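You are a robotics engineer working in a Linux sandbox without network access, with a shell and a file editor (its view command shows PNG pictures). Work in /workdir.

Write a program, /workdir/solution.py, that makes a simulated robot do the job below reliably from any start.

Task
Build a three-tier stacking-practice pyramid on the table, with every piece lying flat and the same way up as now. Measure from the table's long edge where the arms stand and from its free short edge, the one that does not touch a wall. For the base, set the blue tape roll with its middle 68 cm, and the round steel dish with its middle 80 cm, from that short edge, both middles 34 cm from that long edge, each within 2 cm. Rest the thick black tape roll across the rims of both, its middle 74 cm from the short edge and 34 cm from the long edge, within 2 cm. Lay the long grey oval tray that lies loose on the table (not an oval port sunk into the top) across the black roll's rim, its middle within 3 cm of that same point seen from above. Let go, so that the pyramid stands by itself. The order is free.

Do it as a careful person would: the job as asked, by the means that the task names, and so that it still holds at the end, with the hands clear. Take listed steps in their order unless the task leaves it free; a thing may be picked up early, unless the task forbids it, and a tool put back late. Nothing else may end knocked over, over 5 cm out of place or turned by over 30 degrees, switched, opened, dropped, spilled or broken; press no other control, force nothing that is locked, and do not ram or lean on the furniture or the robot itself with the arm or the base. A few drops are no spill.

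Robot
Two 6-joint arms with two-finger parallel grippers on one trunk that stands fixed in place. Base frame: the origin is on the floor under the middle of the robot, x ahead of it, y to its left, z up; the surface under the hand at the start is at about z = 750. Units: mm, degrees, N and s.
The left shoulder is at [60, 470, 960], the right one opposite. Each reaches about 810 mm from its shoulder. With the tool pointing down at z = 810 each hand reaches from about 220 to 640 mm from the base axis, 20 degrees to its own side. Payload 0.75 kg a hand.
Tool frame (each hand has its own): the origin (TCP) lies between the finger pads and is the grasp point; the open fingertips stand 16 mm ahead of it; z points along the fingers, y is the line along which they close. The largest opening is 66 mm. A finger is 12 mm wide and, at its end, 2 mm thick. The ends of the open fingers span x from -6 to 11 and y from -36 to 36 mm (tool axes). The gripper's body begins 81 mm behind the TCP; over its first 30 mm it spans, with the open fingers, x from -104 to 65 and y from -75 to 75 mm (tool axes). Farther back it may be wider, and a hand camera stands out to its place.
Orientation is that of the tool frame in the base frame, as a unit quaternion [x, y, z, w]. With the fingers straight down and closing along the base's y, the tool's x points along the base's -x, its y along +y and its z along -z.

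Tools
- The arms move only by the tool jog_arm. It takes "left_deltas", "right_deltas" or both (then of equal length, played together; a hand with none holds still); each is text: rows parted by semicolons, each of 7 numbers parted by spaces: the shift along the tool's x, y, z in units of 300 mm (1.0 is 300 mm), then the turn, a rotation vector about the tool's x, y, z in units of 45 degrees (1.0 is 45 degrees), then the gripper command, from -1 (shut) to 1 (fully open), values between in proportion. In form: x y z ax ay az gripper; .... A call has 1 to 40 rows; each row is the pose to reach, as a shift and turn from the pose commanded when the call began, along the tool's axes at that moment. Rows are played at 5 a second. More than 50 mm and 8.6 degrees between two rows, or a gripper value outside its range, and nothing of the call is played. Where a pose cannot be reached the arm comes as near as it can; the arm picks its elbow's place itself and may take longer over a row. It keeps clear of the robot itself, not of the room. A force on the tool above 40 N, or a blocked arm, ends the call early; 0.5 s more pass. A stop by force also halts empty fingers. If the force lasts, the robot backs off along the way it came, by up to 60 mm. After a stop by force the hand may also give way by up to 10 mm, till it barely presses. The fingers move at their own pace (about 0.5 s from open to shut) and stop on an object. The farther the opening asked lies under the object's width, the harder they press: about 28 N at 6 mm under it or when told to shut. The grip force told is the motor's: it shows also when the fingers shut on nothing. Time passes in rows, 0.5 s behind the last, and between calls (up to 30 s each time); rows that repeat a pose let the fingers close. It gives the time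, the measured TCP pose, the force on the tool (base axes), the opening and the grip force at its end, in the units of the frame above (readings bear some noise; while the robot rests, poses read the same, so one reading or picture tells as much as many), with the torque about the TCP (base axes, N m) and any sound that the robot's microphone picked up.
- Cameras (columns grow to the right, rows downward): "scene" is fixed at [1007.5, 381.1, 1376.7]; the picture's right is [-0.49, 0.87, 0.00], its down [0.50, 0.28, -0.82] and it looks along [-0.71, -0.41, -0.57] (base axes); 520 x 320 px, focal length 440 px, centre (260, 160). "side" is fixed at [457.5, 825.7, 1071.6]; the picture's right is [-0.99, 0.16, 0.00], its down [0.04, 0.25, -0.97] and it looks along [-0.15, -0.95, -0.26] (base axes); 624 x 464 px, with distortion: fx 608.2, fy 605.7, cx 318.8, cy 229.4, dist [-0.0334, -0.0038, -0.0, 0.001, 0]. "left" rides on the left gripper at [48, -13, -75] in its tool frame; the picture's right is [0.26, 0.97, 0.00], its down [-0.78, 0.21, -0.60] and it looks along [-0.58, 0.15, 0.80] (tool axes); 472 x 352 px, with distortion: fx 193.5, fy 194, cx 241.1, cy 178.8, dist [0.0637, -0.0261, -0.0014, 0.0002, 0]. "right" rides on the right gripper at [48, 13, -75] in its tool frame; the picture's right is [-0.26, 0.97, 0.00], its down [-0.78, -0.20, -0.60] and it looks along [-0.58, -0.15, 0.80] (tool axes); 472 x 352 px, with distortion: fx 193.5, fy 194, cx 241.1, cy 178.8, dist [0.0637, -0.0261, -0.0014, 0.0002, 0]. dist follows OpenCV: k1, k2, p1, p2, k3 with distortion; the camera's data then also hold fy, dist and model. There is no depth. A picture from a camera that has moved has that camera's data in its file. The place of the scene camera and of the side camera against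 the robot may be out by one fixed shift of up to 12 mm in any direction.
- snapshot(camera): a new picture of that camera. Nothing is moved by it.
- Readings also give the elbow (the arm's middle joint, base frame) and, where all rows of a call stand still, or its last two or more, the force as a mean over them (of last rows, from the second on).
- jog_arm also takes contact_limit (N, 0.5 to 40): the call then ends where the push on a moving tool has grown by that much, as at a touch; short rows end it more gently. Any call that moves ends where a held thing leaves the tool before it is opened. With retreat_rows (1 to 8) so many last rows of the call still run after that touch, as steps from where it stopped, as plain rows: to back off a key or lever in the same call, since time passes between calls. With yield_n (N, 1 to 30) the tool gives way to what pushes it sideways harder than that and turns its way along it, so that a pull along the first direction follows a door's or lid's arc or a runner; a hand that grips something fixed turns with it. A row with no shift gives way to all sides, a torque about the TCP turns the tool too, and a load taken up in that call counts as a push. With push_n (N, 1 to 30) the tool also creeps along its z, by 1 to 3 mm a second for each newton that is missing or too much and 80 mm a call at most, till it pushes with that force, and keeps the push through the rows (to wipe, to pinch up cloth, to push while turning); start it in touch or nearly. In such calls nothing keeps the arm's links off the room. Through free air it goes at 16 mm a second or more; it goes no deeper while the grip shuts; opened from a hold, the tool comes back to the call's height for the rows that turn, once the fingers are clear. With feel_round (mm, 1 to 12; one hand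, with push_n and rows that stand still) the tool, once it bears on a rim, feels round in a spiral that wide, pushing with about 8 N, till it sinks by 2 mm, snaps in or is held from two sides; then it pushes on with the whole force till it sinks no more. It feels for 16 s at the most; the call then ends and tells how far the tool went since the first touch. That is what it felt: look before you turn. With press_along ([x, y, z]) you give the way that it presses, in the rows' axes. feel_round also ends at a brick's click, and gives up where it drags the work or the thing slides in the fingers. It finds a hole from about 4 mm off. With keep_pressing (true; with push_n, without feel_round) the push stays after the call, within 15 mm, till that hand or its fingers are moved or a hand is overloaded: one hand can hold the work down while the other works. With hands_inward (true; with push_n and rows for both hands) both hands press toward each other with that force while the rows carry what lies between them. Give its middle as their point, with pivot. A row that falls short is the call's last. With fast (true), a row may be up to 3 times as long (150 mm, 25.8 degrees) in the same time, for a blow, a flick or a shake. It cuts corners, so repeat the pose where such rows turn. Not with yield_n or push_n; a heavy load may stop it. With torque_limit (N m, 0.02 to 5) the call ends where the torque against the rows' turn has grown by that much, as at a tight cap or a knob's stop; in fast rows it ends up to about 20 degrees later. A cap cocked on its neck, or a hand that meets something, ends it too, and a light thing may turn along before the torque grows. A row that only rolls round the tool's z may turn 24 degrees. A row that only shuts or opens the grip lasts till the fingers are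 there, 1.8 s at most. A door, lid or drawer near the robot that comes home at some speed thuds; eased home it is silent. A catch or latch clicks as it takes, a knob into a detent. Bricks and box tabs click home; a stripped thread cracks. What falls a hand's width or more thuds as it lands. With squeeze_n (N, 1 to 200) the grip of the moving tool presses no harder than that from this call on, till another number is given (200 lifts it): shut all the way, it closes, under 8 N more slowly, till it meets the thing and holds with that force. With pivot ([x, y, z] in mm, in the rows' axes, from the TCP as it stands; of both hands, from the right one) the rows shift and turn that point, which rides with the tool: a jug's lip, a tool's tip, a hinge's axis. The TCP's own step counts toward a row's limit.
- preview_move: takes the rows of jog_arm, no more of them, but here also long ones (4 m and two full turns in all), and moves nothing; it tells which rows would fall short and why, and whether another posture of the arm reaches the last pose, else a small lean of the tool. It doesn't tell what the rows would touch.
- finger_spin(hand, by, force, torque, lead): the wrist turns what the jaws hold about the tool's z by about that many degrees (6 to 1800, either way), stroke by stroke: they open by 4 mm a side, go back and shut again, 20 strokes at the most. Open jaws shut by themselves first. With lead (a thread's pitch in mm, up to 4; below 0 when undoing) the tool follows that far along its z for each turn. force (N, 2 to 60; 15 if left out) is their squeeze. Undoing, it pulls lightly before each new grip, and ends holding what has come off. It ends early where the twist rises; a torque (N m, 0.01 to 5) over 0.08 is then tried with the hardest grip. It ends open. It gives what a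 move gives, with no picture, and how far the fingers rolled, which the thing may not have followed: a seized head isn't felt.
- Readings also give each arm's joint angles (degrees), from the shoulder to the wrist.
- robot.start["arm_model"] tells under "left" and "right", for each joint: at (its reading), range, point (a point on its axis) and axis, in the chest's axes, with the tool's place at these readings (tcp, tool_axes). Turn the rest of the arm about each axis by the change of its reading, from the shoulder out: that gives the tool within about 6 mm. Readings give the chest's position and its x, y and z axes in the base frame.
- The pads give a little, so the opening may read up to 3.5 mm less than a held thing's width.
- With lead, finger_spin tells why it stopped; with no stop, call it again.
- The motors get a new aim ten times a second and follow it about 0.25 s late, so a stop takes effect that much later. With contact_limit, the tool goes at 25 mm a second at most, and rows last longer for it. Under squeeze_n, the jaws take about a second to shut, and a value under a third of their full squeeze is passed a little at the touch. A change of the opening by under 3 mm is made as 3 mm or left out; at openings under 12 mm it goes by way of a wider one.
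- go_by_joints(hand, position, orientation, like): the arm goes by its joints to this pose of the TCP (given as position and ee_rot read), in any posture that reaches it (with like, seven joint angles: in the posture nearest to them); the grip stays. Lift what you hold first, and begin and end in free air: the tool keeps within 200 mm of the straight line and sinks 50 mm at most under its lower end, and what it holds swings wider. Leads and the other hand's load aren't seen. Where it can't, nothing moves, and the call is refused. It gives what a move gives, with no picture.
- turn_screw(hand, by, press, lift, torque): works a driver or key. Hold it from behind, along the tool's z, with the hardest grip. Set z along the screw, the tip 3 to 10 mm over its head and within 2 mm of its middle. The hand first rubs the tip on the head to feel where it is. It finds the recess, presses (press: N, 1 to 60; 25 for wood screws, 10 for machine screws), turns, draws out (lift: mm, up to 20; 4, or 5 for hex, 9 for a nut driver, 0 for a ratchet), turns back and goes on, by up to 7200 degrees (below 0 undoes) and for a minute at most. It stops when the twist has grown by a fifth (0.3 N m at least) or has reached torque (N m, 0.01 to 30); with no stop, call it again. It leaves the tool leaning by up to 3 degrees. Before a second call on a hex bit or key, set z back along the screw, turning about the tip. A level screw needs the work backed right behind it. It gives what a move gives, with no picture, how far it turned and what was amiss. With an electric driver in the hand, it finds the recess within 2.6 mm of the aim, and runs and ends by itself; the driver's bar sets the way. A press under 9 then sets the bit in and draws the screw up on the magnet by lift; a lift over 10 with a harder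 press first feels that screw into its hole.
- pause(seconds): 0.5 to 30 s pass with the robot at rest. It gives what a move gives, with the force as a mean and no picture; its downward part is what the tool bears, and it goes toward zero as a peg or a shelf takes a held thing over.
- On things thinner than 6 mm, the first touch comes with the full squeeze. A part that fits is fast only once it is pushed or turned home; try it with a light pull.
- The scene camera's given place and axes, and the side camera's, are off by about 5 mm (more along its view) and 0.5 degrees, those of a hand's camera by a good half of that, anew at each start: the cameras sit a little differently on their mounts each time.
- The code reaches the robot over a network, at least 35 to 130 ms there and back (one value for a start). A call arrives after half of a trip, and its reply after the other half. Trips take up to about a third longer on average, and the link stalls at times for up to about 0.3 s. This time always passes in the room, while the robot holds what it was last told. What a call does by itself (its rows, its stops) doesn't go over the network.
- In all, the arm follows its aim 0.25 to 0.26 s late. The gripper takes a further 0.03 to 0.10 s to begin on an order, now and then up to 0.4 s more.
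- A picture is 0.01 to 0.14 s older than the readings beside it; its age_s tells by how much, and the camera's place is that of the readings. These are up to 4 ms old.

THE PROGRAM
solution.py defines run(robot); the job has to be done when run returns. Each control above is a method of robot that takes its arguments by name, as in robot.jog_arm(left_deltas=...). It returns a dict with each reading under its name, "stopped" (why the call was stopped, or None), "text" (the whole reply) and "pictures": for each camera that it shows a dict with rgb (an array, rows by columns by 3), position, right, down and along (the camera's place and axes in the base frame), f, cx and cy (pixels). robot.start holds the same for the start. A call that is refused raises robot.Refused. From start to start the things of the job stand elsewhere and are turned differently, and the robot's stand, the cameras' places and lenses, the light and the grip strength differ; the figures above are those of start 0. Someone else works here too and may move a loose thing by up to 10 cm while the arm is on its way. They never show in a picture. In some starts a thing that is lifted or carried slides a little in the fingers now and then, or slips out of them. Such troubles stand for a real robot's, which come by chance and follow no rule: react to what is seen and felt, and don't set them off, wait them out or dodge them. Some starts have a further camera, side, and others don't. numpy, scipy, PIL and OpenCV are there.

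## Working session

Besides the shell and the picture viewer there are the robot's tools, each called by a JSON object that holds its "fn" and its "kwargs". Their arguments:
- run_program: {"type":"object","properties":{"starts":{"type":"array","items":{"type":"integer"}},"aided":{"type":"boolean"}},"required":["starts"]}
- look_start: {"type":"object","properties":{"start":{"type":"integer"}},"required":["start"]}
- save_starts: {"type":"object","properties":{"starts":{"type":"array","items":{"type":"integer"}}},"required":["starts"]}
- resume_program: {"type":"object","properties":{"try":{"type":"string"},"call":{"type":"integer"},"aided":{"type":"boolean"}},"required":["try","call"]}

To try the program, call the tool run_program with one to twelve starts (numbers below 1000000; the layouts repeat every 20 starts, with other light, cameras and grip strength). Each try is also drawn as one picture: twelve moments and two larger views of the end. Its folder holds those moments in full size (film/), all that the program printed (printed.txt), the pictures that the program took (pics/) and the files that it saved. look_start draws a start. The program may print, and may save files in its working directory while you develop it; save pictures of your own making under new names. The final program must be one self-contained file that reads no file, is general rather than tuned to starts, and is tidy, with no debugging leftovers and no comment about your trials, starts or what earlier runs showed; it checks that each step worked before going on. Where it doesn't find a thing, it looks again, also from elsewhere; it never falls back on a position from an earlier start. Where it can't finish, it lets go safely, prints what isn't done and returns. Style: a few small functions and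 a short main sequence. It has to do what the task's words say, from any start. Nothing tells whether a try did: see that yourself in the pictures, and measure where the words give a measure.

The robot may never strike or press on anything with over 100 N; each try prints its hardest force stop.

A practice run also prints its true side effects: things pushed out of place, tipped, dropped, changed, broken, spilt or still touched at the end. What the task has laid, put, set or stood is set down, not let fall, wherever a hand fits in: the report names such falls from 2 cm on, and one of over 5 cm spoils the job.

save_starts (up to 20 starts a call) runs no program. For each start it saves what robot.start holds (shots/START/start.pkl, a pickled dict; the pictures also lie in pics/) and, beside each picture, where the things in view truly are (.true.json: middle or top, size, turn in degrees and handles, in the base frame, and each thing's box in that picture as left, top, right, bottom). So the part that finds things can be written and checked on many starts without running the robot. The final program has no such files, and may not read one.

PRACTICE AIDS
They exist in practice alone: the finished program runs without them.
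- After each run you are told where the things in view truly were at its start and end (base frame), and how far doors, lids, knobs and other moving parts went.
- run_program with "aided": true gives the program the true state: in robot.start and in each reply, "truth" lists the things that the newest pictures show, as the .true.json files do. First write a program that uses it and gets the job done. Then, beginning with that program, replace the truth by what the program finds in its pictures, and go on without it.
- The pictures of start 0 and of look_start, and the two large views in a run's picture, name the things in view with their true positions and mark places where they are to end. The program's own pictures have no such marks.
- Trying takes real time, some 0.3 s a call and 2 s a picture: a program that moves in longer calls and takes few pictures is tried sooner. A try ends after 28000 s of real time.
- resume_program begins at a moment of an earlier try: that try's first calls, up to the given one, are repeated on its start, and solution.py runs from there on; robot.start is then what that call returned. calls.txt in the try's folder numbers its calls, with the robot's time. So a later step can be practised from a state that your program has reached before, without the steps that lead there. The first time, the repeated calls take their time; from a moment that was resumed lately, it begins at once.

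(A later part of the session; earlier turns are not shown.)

```bash
cd /workdir/dev && wc -l p*.py && cat build.py && cat p1_vision.py
```

```text
  353 p1_vision.py
  178 p2_world.py
  135 p3_arm.py
  127 p4_plan.py
  210 p5_job.py
   77 passive.py
   15 pick.py
   26 probe_base.py
 1121 total
import sys
parts=['p1_vision.py','p2_world.py','p3_arm.py','p4_plan.py','p5_job.py']
import os
src=''.join(open('/workdir/dev/'+p).read() for p in parts if os.path.exists('/workdir/dev/'+p))
mode=sys.argv[1] if len(sys.argv)>1 else 'lib'
if mode=='final':
    src=''.join(l for l in src.splitlines(True) if '#DEV' not in l)
    open('/workdir/solution.py','w').write(src)
else:
    src+=open('/workdir/dev/devlib.py').read()
    open('/workdir/dev/sol.py','w').write(src)
    if mode=='dev': open('/workdir/solution.py','w').write(src+open('/workdir/dev/tail.py').read())
print(len(src.splitlines()),'lines')
"""Build a three-tier pyramid from two tape rolls, a steel dish and an oval tray.

Every picture adds outlines of the pieces and of the table's edges to one least-squares
estimate, which holds their places and also the errors of the arms' readings.
Poses are 4 x 4 matrices in the base frame; lengths are in mm.
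"""
from collections import namedtuple
from copy import copy
from itertools import product

import cv2
import numpy as np
from scipy.linalg import block_diag
from scipy.spatial.transform import Rotation

WIDE_OPEN = 66
TABLE_Z = 750.0
BEVEL = 2.5  # the table's top face ends this far short of its edges
PLINTH = np.array([[-100.0, -620.0, 770.0], [170.0, 620.0, 833.0]])  # the box that carries the arms

# Seen from above, a piece is the set of points within `radius` of a line of length 2 * `half`.
# It is pinched by its wall, which lies `wall` from that line and leans out by `flare` degrees,
# with the fingertips `depth` below the rim. Its goal is given from the long and the short edge.
Piece = namedtuple("Piece", "name radius half height core wall flare depth opening goal level")
BLUE = Piece("blue tape roll", 55.8, 0, 25.1, 39.6, 47, 0, 19, 52, (340, 680), 0)
DISH = Piece("steel dish", 52.3, 0, 22.8, None, 47, 14, 15, 32, (340, 800), 0)
BLACK = Piece("black tape roll", 57.2, 0, 48.1, 39.4, 48, 0, 30, 52, (340, 740), 25)
TRAY = Piece("oval tray", 26.0, 67.5, 22.4, None, 25.5, 4, 13, 28, (340, 740), 73)
PIECES = (BLUE, DISH, BLACK, TRAY)


# ---------------------------------------------------------------- geometry

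def pose_of(position=(0, 0, 0), axes=np.eye(3)):
    pose = np.eye(4)
    pose[:3, :3], pose[:3, 3] = axes, position
    return pose


def square(axes):
    """The rotation matrix nearest to three axes that were read with few digits."""
    return Rotation.from_matrix(np.transpose(axes)).as_matrix()


def turn(axis, degrees):
    return pose_of(axes=Rotation.from_euler(axis, degrees, degrees=True).as_matrix())


def carry(pose, points):
    return points @ pose[:3, :3].T + pose[:3, 3]


def carry_all(poses, points):
    return np.einsum("nij,pj->npi", poses[:, :3, :3], points) + poses[:, None, :3, 3]


def difference(start, end):
    """The shift and the rotation vector (degrees) from one pose to another, in the first one's axes."""
    step = np.linalg.inv(start) @ end
    return step[:3, 3], Rotation.from_matrix(step[:3, :3]).as_rotvec(degrees=True)


def raised(pose, rise):
    return pose_of([0, 0, rise]) @ pose


def backed(tool, distance):
    return tool @ pose_of([0, 0, -distance])


def heading(pose):
    """The turn about the vertical that a pose holds."""
    return np.degrees(np.arctan2(pose[1, 0] - pose[0, 1], pose[0, 0] + pose[1, 1]))


def tilt(pose):
    return np.degrees(np.arccos(np.clip(pose[2, 2], -1, 1)))


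def hinges(axes, points):
    """Screws that turn by one degree about lines."""
    return np.radians(np.hstack([axes, np.cross(points, axes)]))


def freedoms(pose, turns, shifts):
    """Six screws that turn about and shift along the axes of a pose by the given amounts."""
    axes = pose[:3, :3].T
    screws = np.vstack([hinges(axes, pose[:3, 3]), np.hstack([0 * axes, axes])])
    return screws * np.r_[np.ones(3) * turns, np.ones(3) * shifts][:, None]


def chain(screws, amounts):
    """The motion made by a chain of screws, and the screws as that motion leaves them."""
    spin, slide = screws[:, :3] * amounts[:, None], screws[:, 3:] * amounts[:, None]
    angle = np.maximum(np.linalg.norm(spin, axis=1, keepdims=True), 1e-4)
    across = np.cross(spin, slide)
    steps = np.tile(np.eye(4), (len(screws), 1, 1))
    steps[:, :3, :3] = Rotation.from_rotvec(spin).as_matrix()
    steps[:, :3, 3] = (slide + across * (1 - np.cos(angle)) / angle ** 2
                       + np.cross(spin, across) * (angle - np.sin(angle)) / angle ** 3)
    for i in range(1, len(steps)):
        steps[i] = steps[i - 1] @ steps[i]
    spin, slide = np.einsum("nij,nkj->kni", steps[:, :3, :3], screws.reshape(-1, 2, 3))
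    return steps[-1], np.hstack([spin, slide + np.cross(steps[:, :3, 3], spin)])


def oval(radius, half, z, step=5.0):
    """Points and outward normals round an oval with straight sides, or round a circle."""
    arc = np.linspace(-np.pi / 2, np.pi / 2, round(np.pi * radius / step), endpoint=False)
    side = np.arange(half, -half, -step)
    angle = np.r_[arc, np.full(len(side), np.pi / 2)]
    normals = np.c_[np.cos(angle), np.sin(angle), 0 * angle]
    points = radius * normals + np.outer(np.r_[np.full(len(arc), half), side], [1, 0, 0])
    return np.vstack([points, -points]) + [0, 0, z], np.vstack([normals, -normals])


def box_points(box, counts):
    return np.array(list(product(*map(np.linspace, *box, counts))), float)


def table_points(x, y):
    return np.dstack(np.meshgrid(x, y, TABLE_Z))


def hull_points(piece, grow=0.0, step=12.0):
    return np.vstack([oval(piece.radius + grow, piece.half, z, step)[0] for z in (0, piece.height)])


def beside(piece, pose, points):
    """How far points lie outside a piece's footprint."""
    local = carry(np.linalg.inv(pose), points)
    return np.hypot(np.maximum(abs(local[..., 0]) - piece.half, 0), local[..., 1]) - piece.radius


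def overlap(piece, pose, other, place, margin):
    return beside(piece, pose, carry(place, hull_points(other))).min() < margin


HAND_BASE = box_points([[-104, -75, -81], [65, 75, -81]], (6, 6, 1))


def finger_points(opening):
    """Corners of both fingers at several heights, as an array [finger, point, xyz] in the tool frame."""
    z = np.linspace(16, -68, 13)
    low, high = np.interp(z, [-68, 16], [-30, -1.5]), np.interp(z, [-68, 16], [36, 9.5])
    inner, outer = 0 * z, np.interp(z, [-68, -35, 16], [25, 24, 2.5])
    finger = np.vstack([np.c_[x, y + opening / 2, z] for x in (low, high) for y in (inner, outer)])
    return np.array([finger, finger * [1, -1, 1]])


# ---------------------------------------------------------------- outlines in pictures

# A cue is a filter across an outline: (picture layer, offset outward, weight).
RIM = (("warm", 1, 1), ("warm", -1, -1))
SHOULDER = (("light", -1, 0.5), ("light", 1, -0.5))
BRIGHT_LINE = (("light", 0, 0.5), ("light", 2, -0.25), ("light", -2, -0.25))
LIP = BRIGHT_LINE + (("warm", 0, -1), ("warm", 2, 1))
CORE = BRIGHT_LINE + (("warm", 0, 0.3), ("warm", 2, -0.3))
SILHOUETTE = (("grey", 1, 1), ("grey", -1, -1))
BRINK = (("foreign", 1, 1), ("foreign", -1, -1))

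Outline = namedtuple("Outline", "points normals tangents cue")
Marks = namedtuple("Marks", "points pixels normals noise")


def level_outline(points, normals, cue):
    return Outline(points, normals, np.cross([0, 0, 1], normals), cue)


def piece_outlines(piece, eye=(0, 0, 1e6)):
    """The edges of a piece's top that show from `eye`, given in the piece's frame."""
    close = eye[2] - piece.height < 85
    step = 2.5 if close else 5
    rim, normals = oval(piece.radius, piece.half, piece.height, step)
    if not piece.core:
        return [level_outline(rim, normals, LIP)]
    near = ((eye - rim) * normals).sum(1) > 0.2 * (eye[2] - piece.height)
    return [level_outline(rim[~near], normals[~near], RIM),
            level_outline(rim[near], normals[near], SHOULDER + RIM if close else SHOULDER),
            level_outline(*oval(piece.core, 0, piece.height, step), CORE)]


def table_outlines():
    """The short and the long edge, from their common corner on."""
    edges = ((box_points([[20, -BEVEL, 0], [600, -BEVEL, 0]], (59, 1, 1)), (0, 1, 0)),
             (box_points([[BEVEL, -20, 0], [BEVEL, -1500, 0]], (1, 149, 1)), (-1, 0, 0)))
    return [level_outline(points, np.tile(normal, (len(points), 1)), BRINK) for points, normal in edges]


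def finger_outlines(opening):
    """The edges of the fingers that a hand camera sees against the background."""
    edges = (((-1, 0, 16), (-19.1, 4.8, -35), (-1, 0, 0), 14), ((8.5, 2.5, 16), (17, 19.7, -25), (1, 0, 0), 14),
             ((0, 0, 16), (7, 0, 16), (0, 0, 1), 6))
    outlines = []
    for (start, end, normal, count), mirror in product(edges, ([1, 1, 1], [1, -1, 1])):
        points = (np.linspace(start, end, count + 1)[1:] + [0, opening / 2, 0]) * mirror
        outlines.append(Outline(points, np.tile(normal, (count, 1)), np.gradient(points, axis=0) / 4, SILHOUETTE))
    return outlines


class View:
    """A picture with its camera, its colour layers and the mask of what is hidden in it."""

    def __init__(self, picture):
        self.pose = pose_of(picture["position"], square([picture[name] for name in ("right", "down", "along")]))
        self.rgb = picture["rgb"]  #DEV
        self.focal = np.array([picture["f"], picture.get("fy", picture["f"])])
        self.centre = np.array([picture["cx"], picture["cy"]])
        self.distortion = picture.get("dist", np.zeros(5))
        red, green, blue = cv2.split(cv2.GaussianBlur(np.float32(picture["rgb"]), (0, 0), 0.8) + 8)
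        self.layers = {"warm": np.log(red / blue), "rosy": np.log(red * blue / green ** 2),
                       "light": np.log(red + green + blue), "clear": np.ones_like(red)}

    def table_colour(self):
        pixels = self.project(table_points(np.arange(280, 700, 10), np.arange(-400, 500, 10)))
        clear = self.sample("clear", pixels) > 0.99
        return {name: np.median(self.sample(name, pixels)[clear]) for name in ("warm", "rosy", "light")}

    def refer_to(self, table_colour):
        """Express all colours relative to the bare table's."""
        for name, value in table_colour.items():
            self.layers[name] = self.layers[name] - value
        self.layers["grey"] = np.exp(self.layers["light"])
        self.layers["foreign"] = np.hypot(self.layers["warm"], self.layers["rosy"])
        bare = (self.layers["foreign"] < 0.11) & (self.layers["light"] > -0.6) & (self.layers["clear"] > 0)
        self.layers["bare"] = cv2.erode(np.float32(bare), np.ones((3, 3)))

    def project(self, points):
        local = (points - self.pose[:3, 3]) @ self.pose[:3, :3]
        depth = np.maximum(local[..., 2], 0.55 * np.hypot(local[..., 0], local[..., 1]) + 1e-3)
        x, y = local[..., 0] / depth, local[..., 1] / depth
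        k1, k2, p1, p2, k3 = self.distortion
        r2 = x * x + y * y
        scale = 1 + r2 * (k1 + r2 * (k2 + r2 * k3))
        return np.stack([x * scale + 2 * p1 * x * y + p2 * (r2 + 2 * x * x),
                         y * scale + 2 * p2 * x * y + p1 * (r2 + 2 * y * y)], -1) * self.focal + self.centre

    def sample(self, layer, pixels):
        grid = np.float32(pixels).reshape(len(pixels), -1, 2)
        return cv2.remap(self.layers[layer], grid, None, cv2.INTER_LINEAR).reshape(pixels.shape[:-1])

    def fit_piece(self, piece, start, screws):
        return self.fit(piece_outlines(piece, carry(np.linalg.inv(start), self.pose[:3, 3])), start, screws)

    def shown(self, piece, pose):
        """The share of a piece's rim that is in sight, and neither too far off nor at too low an angle."""
        rim = carry(pose, piece_outlines(piece)[0].points)
        distance = np.linalg.norm(rim - self.pose[:3, 3], axis=1)
        slant = (self.pose[2, 3] - rim[:, 2]) / distance
        return np.mean(self.sample("clear", self.project(rim)) * (slant > 0.3) * (slant * self.focal[0] > distance / 6))

    def resembles(self, piece, pose):
        """Whether the colours within an outline are those of the piece."""
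        def ring(radius, layer="warm", below=0):
            pixels = self.project(carry(pose, oval(radius, piece.half, piece.height - below)[0]))
            values = self.sample(layer, pixels)[self.sample("clear", pixels) > 0.99]
            return np.median(values) if len(values) else np.nan

        face, middle = ring(piece.radius - 7), 0.3 * piece.radius
        if piece is BLUE:
            return face < -0.62
        if piece is BLACK:
            return -0.62 < face < min(-0.15, ring(piece.core) - 0.1)
        return -0.65 < face < -0.18 and ring(middle, below=10) < -0.18 and ring(middle, "light", 10) > -0.8

    def hiding(self, solids, margin=3):
        """A copy of this view in which the given convex solids are masked."""
        clear = self.layers["clear"].copy()
        for points in solids:
            ahead = (points - self.pose[:3, 3]) @ self.pose[:3, 2] > 1
            if ahead.any():
                hull = cv2.convexHull(np.int32(np.round(self.project(points[ahead]))))
                cv2.fillConvexPoly(clear, hull, 0)
                cv2.polylines(clear, [hull], True, 0, 2 * margin)
        view = copy(self)
        view.layers = {**self.layers, "clear": clear}
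        return view

    def misfit(self, pose, marks):
        """Distances of an outline from its marks, in units of their noise, and their change per screw."""
        points = carry(pose, marks.points)
        nudged = points + np.vstack([np.zeros(3), 0.1 * np.eye(3)])[:, None]
        distance = ((self.project(nudged) - marks.pixels) * marks.normals).sum(-1) / marks.noise
        slope = (distance[1:] - distance[0]).T / 0.1
        return distance[0], np.hstack([np.cross(points, slope), slope])

    def trace(self, outlines, pose, reach):
        """Seek an outline within `reach` of its expected place. Gives the marks and the count in sight."""
        found, in_sight = [], 0
        for points, normals, tangents, cue in outlines:
            if not len(points):
                continue
            pixels, outward, onward = (self.project(carry(pose, points + step)) for step in (0, normals, tangents))
            across = (onward - pixels)[:, ::-1] * [1, -1]
            across /= np.linalg.norm(across, axis=1, keepdims=True) + 1e-9
            zoom = ((outward - pixels) * across).sum(1, keepdims=True)
            across *= np.sign(zoom)
            unit = across * np.maximum(1, 1.1 * abs(zoom))
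            steps = np.linspace(-reach, reach, 8 * int(reach) + 1)
            line = pixels[:, None] + steps[:, None] * unit[:, None]
            response = sum(weight * self.sample(layer, line + offset * unit[:, None])
                           for layer, offset, weight in cue)
            clear = np.minimum(*(self.sample("clear", line + side * unit[:, None]) for side in (-2, 2))) > 0.99
            best = np.argmax(response * clear * (1 - 0.4 * (steps / reach) ** 2), axis=1)
            rows, inner = np.arange(len(best)), np.clip(best, 1, len(steps) - 2)
            good = (response[rows, best] > 0.06) & clear[rows, inner - 1] & clear[rows, inner + 1] & (best == inner)
            in_sight += clear[:, len(steps) // 2].sum()
            found.append((points[good], line[rows, best][good], across[good], np.hypot(0.45, 0.5 * zoom[good, 0])))
        return Marks(*(np.concatenate(part) for part in zip(*found))), in_sight

    def fit(self, outlines, pose, screws, reaches=(5, 4, 3, 2, 2)):
        """Move outlines onto the picture. Gives the pose, the marks that fit, and their share of those in sight."""
        amounts, start = np.zeros(len(screws)), pose
        for reach in reaches:
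            marks, in_sight = self.trace(outlines, pose, reach)
            if len(marks.points) < 8:
                return pose, marks, 0.0
            for _ in range(3):
                distance, slope = self.misfit(pose, marks)
                slope = slope @ screws.T
                weighted = slope.T * 0.3 / (1 + (distance / reach) ** 2)
                amounts -= np.linalg.solve(weighted @ slope + np.eye(len(screws)), weighted @ distance + amounts)
                pose = chain(screws, amounts)[0] @ start
        good = abs(self.misfit(pose, marks)[0]) < 2
        return pose, Marks(*(part[good] for part in marks)), good.sum() / max(in_sight, 1)

    def search(self, outlines, plane, extent, headings, count=3, cell=2.5):
        """The poses in a plane, within `extent` of its origin, at which outlines match the picture best."""
        layer = outlines[0].cue[-1][0]
        points = np.vstack([outline.points for outline in outlines])
        normals = np.vstack([outline.normals * (-1 if outline.cue is CORE else 1) for outline in outlines])
        size = int(np.hypot(points[:, 0], points[:, 1]).max() / cell) + 1
        span = np.int32(np.ones(2) * extent / cell)
        x, y = np.meshgrid(*(cell * np.arange(-n - size, n + size + 1) for n in span))
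        pixels = self.project(carry(plane, np.dstack([x, y, 0 * x + points[0, 2]])))
        clear = cv2.erode(np.float32(self.sample("clear", pixels) > 0.99), np.ones((5, 5)))
        slope = np.dstack(np.gradient(cv2.GaussianBlur(self.sample(layer, pixels), (0, 0), 1.0), cell)[::-1])
        slope *= clear[..., None] / np.sqrt((slope ** 2).sum(2, keepdims=True) + 0.015 ** 2)
        scores = []
        for angle in headings:
            columns, rows = np.int32(np.round(carry(turn("z", angle), points)[:, :2] / cell)).T + size
            stencil = np.zeros((2 * size + 1, 2 * size + 1, 3), np.float32)
            np.add.at(stencil, (rows, columns), carry(turn("z", angle), normals) + [0, 0, 1])
            in_sight = cv2.matchTemplate(clear, stencil[..., 2], cv2.TM_CCORR)
            scores.append(cv2.matchTemplate(np.float32(slope), stencil[..., :2], cv2.TM_CCORR)
                          / (0.6 * in_sight + 0.4 * len(points)))
        score, angle, poses = np.max(scores, 0), np.argmax(scores, 0), []
        while len(poses) < count and score.max() > 0.15:
            row, column = np.unravel_index(score.argmax(), score.shape)
            shift = pose_of([*(cell * ([column, row] - span)), 0])
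            poses.append(plane @ shift @ turn("z", headings[angle[row, column]]))
            cv2.circle(score, (int(column), int(row)), int(25 / cell), 0, -1)
        return poses
```

```bash
cd /workdir/dev && cat p2_world.py
```

```text
# ---------------------------------------------------------------- what is known of the room

Frame = namedtuple("Frame", "pose screws unknowns")  # a pose and the screws by which it may be wrong


class Estimate:
    """An iterated Kalman filter over the amounts of screws. Each starts at 0 with a spread of 1."""

    def __init__(self):
        self.amounts, self.spread = np.zeros(0), np.zeros((0, 0))

    def unknowns(self, count=6):
        self.amounts, self.spread = np.r_[self.amounts, np.zeros(count)], block_diag(self.spread, np.eye(count))
        return np.arange(len(self.amounts))[-count:]

    def frame(self, pose, turns, shifts):
        return Frame(pose, freedoms(pose, turns, shifts), self.unknowns())

    def pose(self, frame):
        return chain(frame.screws, self.amounts[frame.unknowns])[0] @ frame.pose

    def leeway(self, camera, body=Frame(None, np.zeros((0, 6)), np.zeros(0, int))):
        """Six screws that span what is not known of a body's pose as a camera sees it."""
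        index = np.r_[camera.unknowns, body.unknowns]
        root = np.linalg.cholesky(self.spread[np.ix_(index, index)] + 1e-9 * np.eye(len(index)))
        return np.linalg.qr(root.T @ np.vstack([-camera.screws, body.screws]), mode="r")

    def accept(self, view, body, marks, limit=30):
        """Take in marks of a body's outline, unless they are too much at odds with what is known."""
        camera, amounts = view.camera, self.amounts
        index, noise = np.r_[camera.unknowns, body.unknowns], max(1, len(marks.points) / 15)
        for _ in range(4):
            (camera_move, camera_screws), (body_move, body_screws) = (
                chain(frame.screws, amounts[frame.unknowns]) for frame in (camera, body))
            view.pose = camera_move @ camera.pose
            distance, slope = view.misfit(body_move @ body.pose, marks)
            slope = slope @ np.vstack([-camera_screws, body_screws]).T
            news = slope @ (amounts - self.amounts)[index] - distance
            shared = self.spread[:, index] @ slope.T
            weight = np.linalg.inv(slope @ shared[index] + noise * np.eye(len(news)))
            amounts = self.amounts + shared @ (weight @ news)
        accepted = news @ weight @ news < limit
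        TRACE.append(news @ weight @ news)  #DEV
        if accepted:
            self.amounts, self.spread = amounts, self.spread - shared @ weight @ shared.T
        view.pose = self.pose(camera)
        return accepted


class World(Estimate):
    """The table's corner and the pieces that are not in a hand, as the pictures so far show them."""

    def __init__(self, robot):
        super().__init__()
        self.robot, self.corner, self.bodies = robot, None, {}
        self.views, self.colours, self.scene_camera = [], {}, None
        self.arms = [Arm(self, side) for side in ("left", "right")]

    def place(self, piece):
        return self.pose(self.bodies[piece])

    def places(self, but=None):
        return {piece: self.place(piece) for piece in self.bodies if piece is not but}

    def goal(self, piece):
        return self.pose(self.corner) @ pose_of([piece.goal[0], -piece.goal[1], piece.level])

    def put(self, piece, pose):
        """Note that a piece has been set down at about this pose. It may have nudged its neighbours."""
        for other, place in {**self.places(), piece: pose}.items():
            if overlap(piece, pose, other, place, 10):
                self.bodies[other] = self.frame(place, (0.5, 0.5, 5), (6, 6, 0.7))

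    def lying_on(self, piece):
        pose = self.place(piece)
        return [other for other, place in self.places(piece).items()
                if place[2, 3] > pose[2, 3] + 6 and overlap(piece, pose, other, place, 0)]

    def add_view(self, name, view, camera):
        view.camera, view.pose = camera, self.pose(camera)
        if name not in self.colours:
            self.colours[name] = view.table_colour()
        view.refer_to(self.colours[name])
        self.views.append(view)
        return view

    def scene_view(self):
        """A picture from the fixed camera, with the arms masked."""
        view = View(self.robot.snapshot(camera="scene")["pictures"]["scene"])
        self.scene_camera = self.scene_camera or self.frame(view.pose, 0.5, 8)
        view = view.hiding(solid for arm in self.arms for solid in arm.solids())
        return self.add_view("scene", view, self.scene_camera)

    def could_rest(self, piece, pose, flat):
        """Whether a piece at this pose would neither float nor sink into what is under it."""
        lowest = carry(pose, hull_points(piece))[:, 2].min()
        support = max([TABLE_Z] + [place[2, 3] + other.height for other, place in self.places(piece).items()
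                                   if place[2, 3] < pose[2, 3] + 15 and overlap(piece, pose, other, place, -5)])
        return (support if flat else TABLE_Z) - 8 < lowest < support + 8

    def seek(self, view, piece, least_share):
        """Search a view for a piece, flat or else askew: near its last place if it has one, else anywhere."""
        last, extent = (self.place(piece), 130) if piece in self.bodies else (pose_of([480, 0, TABLE_Z]), (330, 520))
        headings = heading(last) + (np.arange(-90, 90, 6) if piece.half else np.zeros(1))
        starts = [start for z in {TABLE_Z, TABLE_Z + piece.level}
                  for start in view.search(piece_outlines(piece), pose_of([*last[:2, 3], z]), extent, headings)]
        for flat, turns, shifts in ((True, (0.5, 0.5, 5), (10, 10, 0.7)), (False, 6, 12)):
            matches = []
            for start in starts:
                screws = np.vstack([self.leeway(view.camera), freedoms(start, turns, shifts)])
                pose, marks, share = view.fit_piece(piece, start, screws)
                score, guess = share * view.shown(piece, pose), start if flat else pose
                if (share > least_share and score > 0.55 and view.resembles(piece, pose)
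                        and self.could_rest(piece, guess, flat)):
                    matches.append((score, guess, marks))
            if matches:
                _, guess, marks = max(matches, key=lambda match: match[0])
                body = self.frame(guess, turns, shifts)
                if self.accept(view, body, marks):
                    self.bodies[piece] = body
                    note('new body', piece.name, self.pose(body)[:3, 3], 'tilt %.1f' % tilt(self.pose(body)), 'flat' if flat else 'ASKEW', 'score %.2f least %.2f sur %.0f' % (_, least_share, TRACE[-1]))  #DEV
                    return True
        return False

    def locate(self, view, piece):
        """Measure a piece where it is expected; only a clearly better match elsewhere shows that it has moved."""
        view.pose, body, share = self.pose(view.camera), self.bodies.get(piece), 0
        rim = (self.pose(body)[2, 3] if body else TABLE_Z) + piece.height
        view = view.hiding(carry(place, hull_points(other)) for other, place in self.places(piece).items()
                           if place[2, 3] + other.height > rim + 10)
        if body:
            if view.shown(piece, self.pose(body)) < 0.25:
                return False
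            _, marks, share = view.fit_piece(piece, self.pose(body), 1.5 * self.leeway(view.camera, body))
            if share < 0.55 or not self.accept(view, body, marks):
                share = 0
        return share < 0.8 and self.seek(view, piece, max(0.72, share + 0.2)) or share > 0

    def study(self, view, but=None):
        """Measure all that a view shows, from the top tier down. Gives the pieces found."""
        found = {piece for piece in PIECES[::-1] if piece is not but and self.locate(view, piece)}
        if self.corner:
            self.trace_edges(view)
        draw(self, view, found)  #DEV
        return found

    def bare_table(self, points):
        """Which points of a grid have been seen as bare table top."""
        for view in self.views:
            view.pose = self.pose(view.camera)
        return np.uint8(np.any([view.sample("bare", view.project(points)) > 0.99 for view in self.views], 0))

    def find_corner(self):
        """Place the corner where the bare table top ends, and measure both edges in the pictures so far."""
        points = table_points(np.arange(-50, 500, 3), np.arange(550, 1050, 3))
        top = points[cv2.morphologyEx(self.bare_table(points), cv2.MORPH_OPEN, np.ones((11, 11))) > 0]
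        if len(top):
            guess = pose_of([top[:, 0].min() - 7, top[:, 1].max() + 7, TABLE_Z])
            self.corner = self.frame(guess, (0, 0, 1.5), (15, 15, 0))
            note('corner guess', guess[:2, 3])  #DEV
            if min(sum(self.trace_edges(view) for view in self.views[::-1])) < 10:
                self.corner = None
        return self.corner is not None

    def trace_edges(self, view):
        """Measure the table's edges in a view. Gives the counts of marks on the short and on the long one."""
        view.pose, corner = self.pose(view.camera), self.pose(self.corner)
        view = view.hiding([box_points(PLINTH, (6, 40, 2))]
                           + [carry(place, hull_points(piece)) for piece, place in self.places().items()])
        eye = carry(np.linalg.inv(corner), view.pose[:3, 3])
        outlines = [outline for outline in table_outlines() if eye @ outline.normals[0] < 0]
        if outlines:
            _, marks, share = view.fit(outlines, corner, freedoms(corner, (0.5, 0.5, 1.5), (8, 8, 2)), (12, 8, 5, 3, 2))
            if share > 0.6 and self.accept(view, self.corner, marks):
                return (abs(marks.points[:, :2]) > BEVEL).sum(0)
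        return np.zeros(2, int)
```

```bash
cd /workdir/dev && cat p3_arm.py p4_plan.py
```

```text
# ---------------------------------------------------------------- the arms

class Mishap(Exception):
    """A step did not go as planned."""


class Arm:
    """One arm. Its poses are true ones: what it reads, corrected by the errors estimated so far."""

    JOINTS = [0, 1, 3, 4, 5, 6]
    JOINT_ERRORS = np.array([1.2, 0.8, 0.8, 3.5, 1.5, 3.5])
    SLACK = np.array([0.05, 1.0, 0.35, 0.05, 0.2, 0.05])  # by this much friction makes each joint trail its command
    REACH = 598  # from the shoulder to the wrist

    def __init__(self, world, side):
        self.world, self.side, self.reading = world, side, world.robot.start
        model, chest = self.reading["arm_model"][side], np.array(self.reading["chest position"])
        self.rest, self.limits, axes, points = (np.array(model[key])[self.JOINTS]
                                                for key in ("at", "range", "axis", "point"))
        self.screws, self.shoulder = hinges(axes, points + chest), points[1] + chest
        self.rest_pose = pose_of(model["tcp"] + chest, square(model["tool_axes"]))
        self.wrist = carry(np.linalg.inv(self.rest_pose), points[4] + chest)
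        self.errors, self.mount, self.wobble = world.unknowns(12), world.unknowns(), world.unknowns()
        self.opening, self.lead = WIDE_OPEN, np.zeros(6)

    def read(self, name):
        return self.reading[f"{self.side}_{name}"]

    def holds(self):
        return self.opening == 0 and self.read("opening") > 0.7

    def joints(self):
        return np.array(self.read("joint angles"))[self.JOINTS]

    def forward(self, joints):
        move, screws = chain(self.screws, joints - self.rest)
        return move @ self.rest_pose, screws

    def frame(self, joints):
        """The tool with its errors: a wobble that is new in each picture, the arm's stand, the joints' zeros."""
        pose, screws = self.forward(joints)
        screws = np.vstack([freedoms(pose, 0.25, 1.2), freedoms(pose_of(self.shoulder), 0.5, 5),
                            screws * self.JOINT_ERRORS[:, None]])
        return Frame(pose, screws, np.r_[self.wobble, self.errors])

    def pose(self, joints=None):
        return self.world.pose(self.frame(self.joints() if joints is None else joints))

    def solids(self):
        """Rough convex shapes round the fingers, the hand and the two long links."""
        tool, cube = self.pose(), box_points([[-40] * 3, [40] * 3], (2, 2, 2))
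        shoulder, elbow, wrist = cube + self.shoulder, cube + self.read("elbow"), cube + carry(tool, self.wrist)
        links = [(shoulder, elbow), (elbow, wrist), (wrist, carry(tool, HAND_BASE))]
        return [*carry(tool, finger_points(self.read("opening"))), *map(np.vstack, links)]

    def stretch(self, poses):
        return np.linalg.norm(carry_all(poses, self.wrist[None])[:, 0] - self.shoulder, axis=1)

    def solve(self, goal):
        """The joint angles that bring the tool to a pose."""
        joints = self.rest
        for _ in range(30):
            pose, screws = self.pose(joints), self.forward(joints)[1]
            shift, spin = (pose[:3, :3] @ part for part in difference(pose, goal))
            slope = np.hstack([screws[:, :3], screws[:, 3:] + np.cross(screws[:, :3], pose[:3, 3])])
            step = np.linalg.lstsq(slope.T, np.r_[np.radians(spin), shift], rcond=None)[0]
            joints = (joints + step * min(1, 25 / abs(step).max()) + 180) % 360 - 180
            if abs(step).max() < 0.03 and (abs(joints - self.limits.mean(1)) < np.ptp(self.limits, axis=1) / 2 - 5).all():
                return joints
        raise Mishap(f"the {self.side} hand cannot reach its aim")

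    def route(self, start, end):
        """Joint angles from one posture to another, in steps that make rows of a modest size."""
        poses = [self.forward(joints)[0] for joints in np.linspace(start, end, 9)]
        steps = np.linalg.norm([difference(*pair) for pair in zip(poses, poses[1:])], axis=2)
        return np.linspace(start, end, int(8 * (steps / (25, 6)).max()) + 2)

    def play(self, poses):
        """Make the moves from the first pose to the others. Tells whether they ran to their end."""
        rows = [np.r_[shift / 300, spin / 45, self.opening / 33 - 1]
                for shift, spin in (difference(poses[0], pose) for pose in poses[1:])]
        text = ";".join(" ".join(f"{value:.5f}" for value in row) for row in rows)
        self.reading = self.world.robot.jog_arm(**{self.side + "_deltas": text})
        if self.reading["stopped"]: note('STOPPED', self.reading["stopped"], self.read("wrist_force"))  #DEV
        return not self.reading["stopped"]

    def set_opening(self, opening):
        self.opening = opening
        self.play([np.eye(4)] * 4)

    def step(self, aim):
        """Move the joints to these angles, with the command leading each in its direction of travel."""
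        now, way = self.joints(), np.sign(aim - self.joints())
        lead = way * np.maximum(way * self.lead, self.SLACK)
        route = [*self.route(now + self.lead, now + lead)[:-1], *self.route(now + lead, aim + lead), aim + lead]
        poses = [self.forward(joints)[0] for joints in route]
        if not all(self.play(poses[i:i + 26]) for i in range(0, len(poses) - 1, 25)):
            self.lead = np.zeros(6)
            raise Mishap(f"the {self.side} arm was {self.reading['stopped']}")
        self.lead = np.where(abs(aim - now) > 6, way * self.SLACK, aim + lead - self.joints())

    def go(self, goal, within=10.0):
        """Move to a pose, and correct as long as that helps. Gives the distance that is left."""
        error = np.inf
        for _ in range(4):
            self.step(self.solve(goal))
            shift, spin = np.linalg.norm(difference(self.pose(), goal), axis=1)
            note('  go', self.side, goal[:3, 3], 'err', self.pose()[:3, 3] - goal[:3, 3], '%.1f' % spin, 'F', self.read("wrist_force"), 'r%.0f' % self.stretch(goal[None])[0], 'lead', self.lead, level=1)  #DEV
            before, error = error, max(shift, 2 * spin)
            if error < within or error > 0.7 * before or self.read("wrist_force")[2] > 18:
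                break
        return shift

    def view(self):
        """A picture from the hand's camera, with the fingers masked."""
        view = View(self.world.robot.snapshot(camera=self.side)["pictures"][self.side])
        self.wobble = self.world.unknowns()
        tool, mount = self.frame(self.joints()), freedoms(view.pose, 0.35, 3)
        camera = Frame(view.pose, np.vstack([tool.screws, mount]), np.r_[tool.unknowns, self.mount])
        if self.side not in self.world.colours:
            self.find_fingers(view, tool.pose, Frame(view.pose, mount, self.mount))
        view.pose = self.world.pose(camera)
        view = view.hiding(carry(self.pose(), finger_points(self.read("opening"))), 4)
        return self.world.add_view(self.side, view, camera)

    def find_fingers(self, view, tool, camera):
        """Measure how the camera sits against the fingers."""
        view = view.hiding([])
        view.camera = camera
        view.refer_to(view.hiding(carry(tool, finger_points(WIDE_OPEN)), 10).table_colour())
        _, marks, share = view.fit(finger_outlines(self.read("opening")), tool, freedoms(tool, 0.3, 3), (16, 12, 8, 5, 3, 2))
        if share > 0.5:
            self.world.accept(view, self.world.frame(tool, 0.2, 0.3), marks)


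# ---------------------------------------------------------------- planning

Plan = namedtuple("Plan", "piece arm grip target")  # grip: the tool's pose in the piece's frame


class Relief:
    """A map of the heights of all that a hand with a given piece has to keep clear of."""

    CELL, CLUTTER = 4, 45
    GRID = table_points(np.arange(0, 900, CELL), np.arange(-700, 700, CELL))

    def __init__(self, world, piece):
        free = world.bare_table(self.GRID) | (beside(piece, world.place(piece), self.GRID) < 15)
        heights = np.where(cv2.morphologyEx(free, cv2.MORPH_CLOSE, np.ones((3, 3))), TABLE_Z, TABLE_Z + self.CLUTTER)
        heights[self.GRID[..., 0] < PLINTH[1, 0]] = PLINTH[1, 2] + 5
        for other, place in world.places(piece).items():
            heights[beside(other, place, self.GRID) < 2] = carry(place, hull_points(other))[:, 2].max()
        self.heights = cv2.dilate(heights, np.ones((3, 3)))

    def clearance(self, poses, points):
        """For each pose, how far the lowest of the points that it carries is above what stands there."""
        points = carry_all(poses, points)
        cells = np.int32(np.round((points[..., 1::-1] - self.GRID[0, 0, 1::-1]) / self.CELL))
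        rows, columns = np.moveaxis(np.clip(cells, 0, np.subtract(self.heights.shape, 1)), -1, 0)
        return (points[..., 2] - self.heights[rows, columns]).min(1)


def hand_points(opening):
    return np.vstack([*finger_points(opening), HAND_BASE])


def grips(piece):
    """Ways to pinch a piece's wall, leaning along it more or less, with the cost of each."""
    poses, costs = [], []
    for (point, normal), side, lean in product(zip(*oval(piece.wall, piece.half, piece.height - piece.depth / 2, 11)),
                                               (0, 180), (0, 10, 20, 30)):
        off_centre = abs(point[0]) if piece.half else 0
        if off_centre < 40:
            wall = pose_of(point) @ turn("z", np.degrees(np.arctan2(-normal[0], normal[1]))) @ turn("x", -piece.flare)
            poses.append(wall @ turn("z", side) @ turn("y", 180 - lean) @ pose_of([-4, 0, piece.depth / 2 - 16]))
            costs.append(lean + off_centre)
    return np.array(poses), np.array(costs, float)


def strain(arm, relief, piece, tools):
    """The cost of having the open hand at each pose; infinite where it has no room or cannot reach."""
    stretch = arm.stretch(tools)
    outward = tools[:, :2, 3] - arm.shoulder[:2]
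    facing = -(tools[:, :2, 0] * outward).sum(1) / np.linalg.norm(outward, axis=1)
    cost = (np.maximum(stretch - 500, 0) / 15) ** 2 + 3 * (1 - facing)
    cost[(stretch > arm.REACH - 10) | (facing < -0.85)] = np.inf
    for spare, price in ((0, np.inf), (20, 15)):
        open_to = np.isfinite(cost)
        cost[open_to] += np.where(relief.clearance(tools[open_to], hand_points(piece.opening + spare)) < 1, price, 0)
    return cost


def plan_move(world, arms, relief, piece, spot, failed):
    """The easiest way to bring a piece to a spot with one hand, or None."""
    place, (poses, costs), options = world.place(piece), grips(piece), []
    for plan in failed:
        if plan.piece is piece:
            costs += 25 * (np.linalg.norm(poses[:, :3, 3] - plan.grip[:3, 3], axis=1) < 20)
    for arm in arms:
        taking = costs + strain(arm, relief, piece, place @ poses)
        usable = np.isfinite(taking)
        for angle in range(-135, 136, 15) if usable.any() else ():
            target = spot @ turn("z", heading(place) + angle)
            total = taking[usable] + strain(arm, relief, piece, target @ poses[usable]) + abs(angle) / 20
            options += [(cost, Plan(piece, arm, grip, target)) for cost, grip in zip(total, poses[usable]) if cost < np.inf]
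    for cost, plan in sorted(options, key=lambda option: option[0])[:40]:
        try:
            postures = [plan.arm.solve(raised(pose @ plan.grip, 50)) for pose in (place, plan.target)]
        except Mishap:
            continue
        if abs(postures[0] - postures[1]).max() < 170:
            note('plan', piece.name, plan.arm.side, 'cost %.0f' % cost, 'tilt %.0f' % (180 - tilt(plan.grip)), 'at', plan.grip[:2, 3], 'turn %.0f' % (heading(np.linalg.inv(place) @ plan.target)), 'r', plan.arm.stretch(np.array([place, plan.target]) @ plan.grip), 'to', plan.target[:3, 3])  #DEV
            return plan
    return None


def in_place(world, piece):
    """Whether a piece lies flat at its goal. One that bears another is not disturbed for a trifle."""
    offset = np.linalg.inv(world.goal(piece)) @ world.place(piece)
    leeway = 15 if piece is TRAY or world.lying_on(piece) else 9
    return np.hypot(*offset[:2, 3]) < leeway and abs(offset[2, 3]) < 9 and tilt(offset) < 7


def strays(world, piece):
    """The other pieces that lie out of place where this one is to go."""
    return [other for other, place in world.places(piece).items()
            if not in_place(world, other) and overlap(piece, world.goal(piece), other, place, 8)]


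def in_the_way(world, piece):
    """The pieces that have to go before this one can be placed, the uppermost last."""
    return sorted(world.lying_on(piece) + strays(world, piece), key=lambda other: world.place(other)[2, 3])


def spare_spots(world, relief, piece):
    """Free spots on the table, clear of the pyramid's site, those in easy reach of both arms first."""
    points = table_points(np.arange(240, 500, 20), np.arange(-300, 301, 20)).reshape(-1, 3)
    spots = np.array([pose_of(point) for point in points[np.argsort(np.hypot(points[:, 0] - 250, 2 * points[:, 1]))]])
    room = piece.radius + piece.half + 12
    free = relief.clearance(spots, np.vstack([oval(radius, 0, 1, 10)[0] for radius in np.linspace(10, room, 5)])) > 0
    for base in (BLUE, DISH):
        free &= beside(base, world.goal(base), spots[:, :3, 3]) > room + 15
    return spots[free][:12]


def next_plan(world, arms, failed):
    """The next move: a piece to its goal, or else to a spare spot, to clear the way or to change hands."""
    wrong = [piece for piece in PIECES if not in_place(world, piece)]
    piece = min(wrong, key=lambda piece: (piece.level, len(in_the_way(world, piece))))
    spots = [world.goal(piece)]
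    if in_the_way(world, piece):
        piece, spots = in_the_way(world, piece)[-1], []
    while world.lying_on(piece):
        piece = world.lying_on(piece)[0]
    relief = Relief(world, piece)
    for spot in [*spots, *spare_spots(world, relief, piece)]:
        plan = plan_move(world, arms, relief, piece, spot, failed)
        if plan:
            return plan
    raise Mishap(f"no hand can get at the {piece.name}")
```

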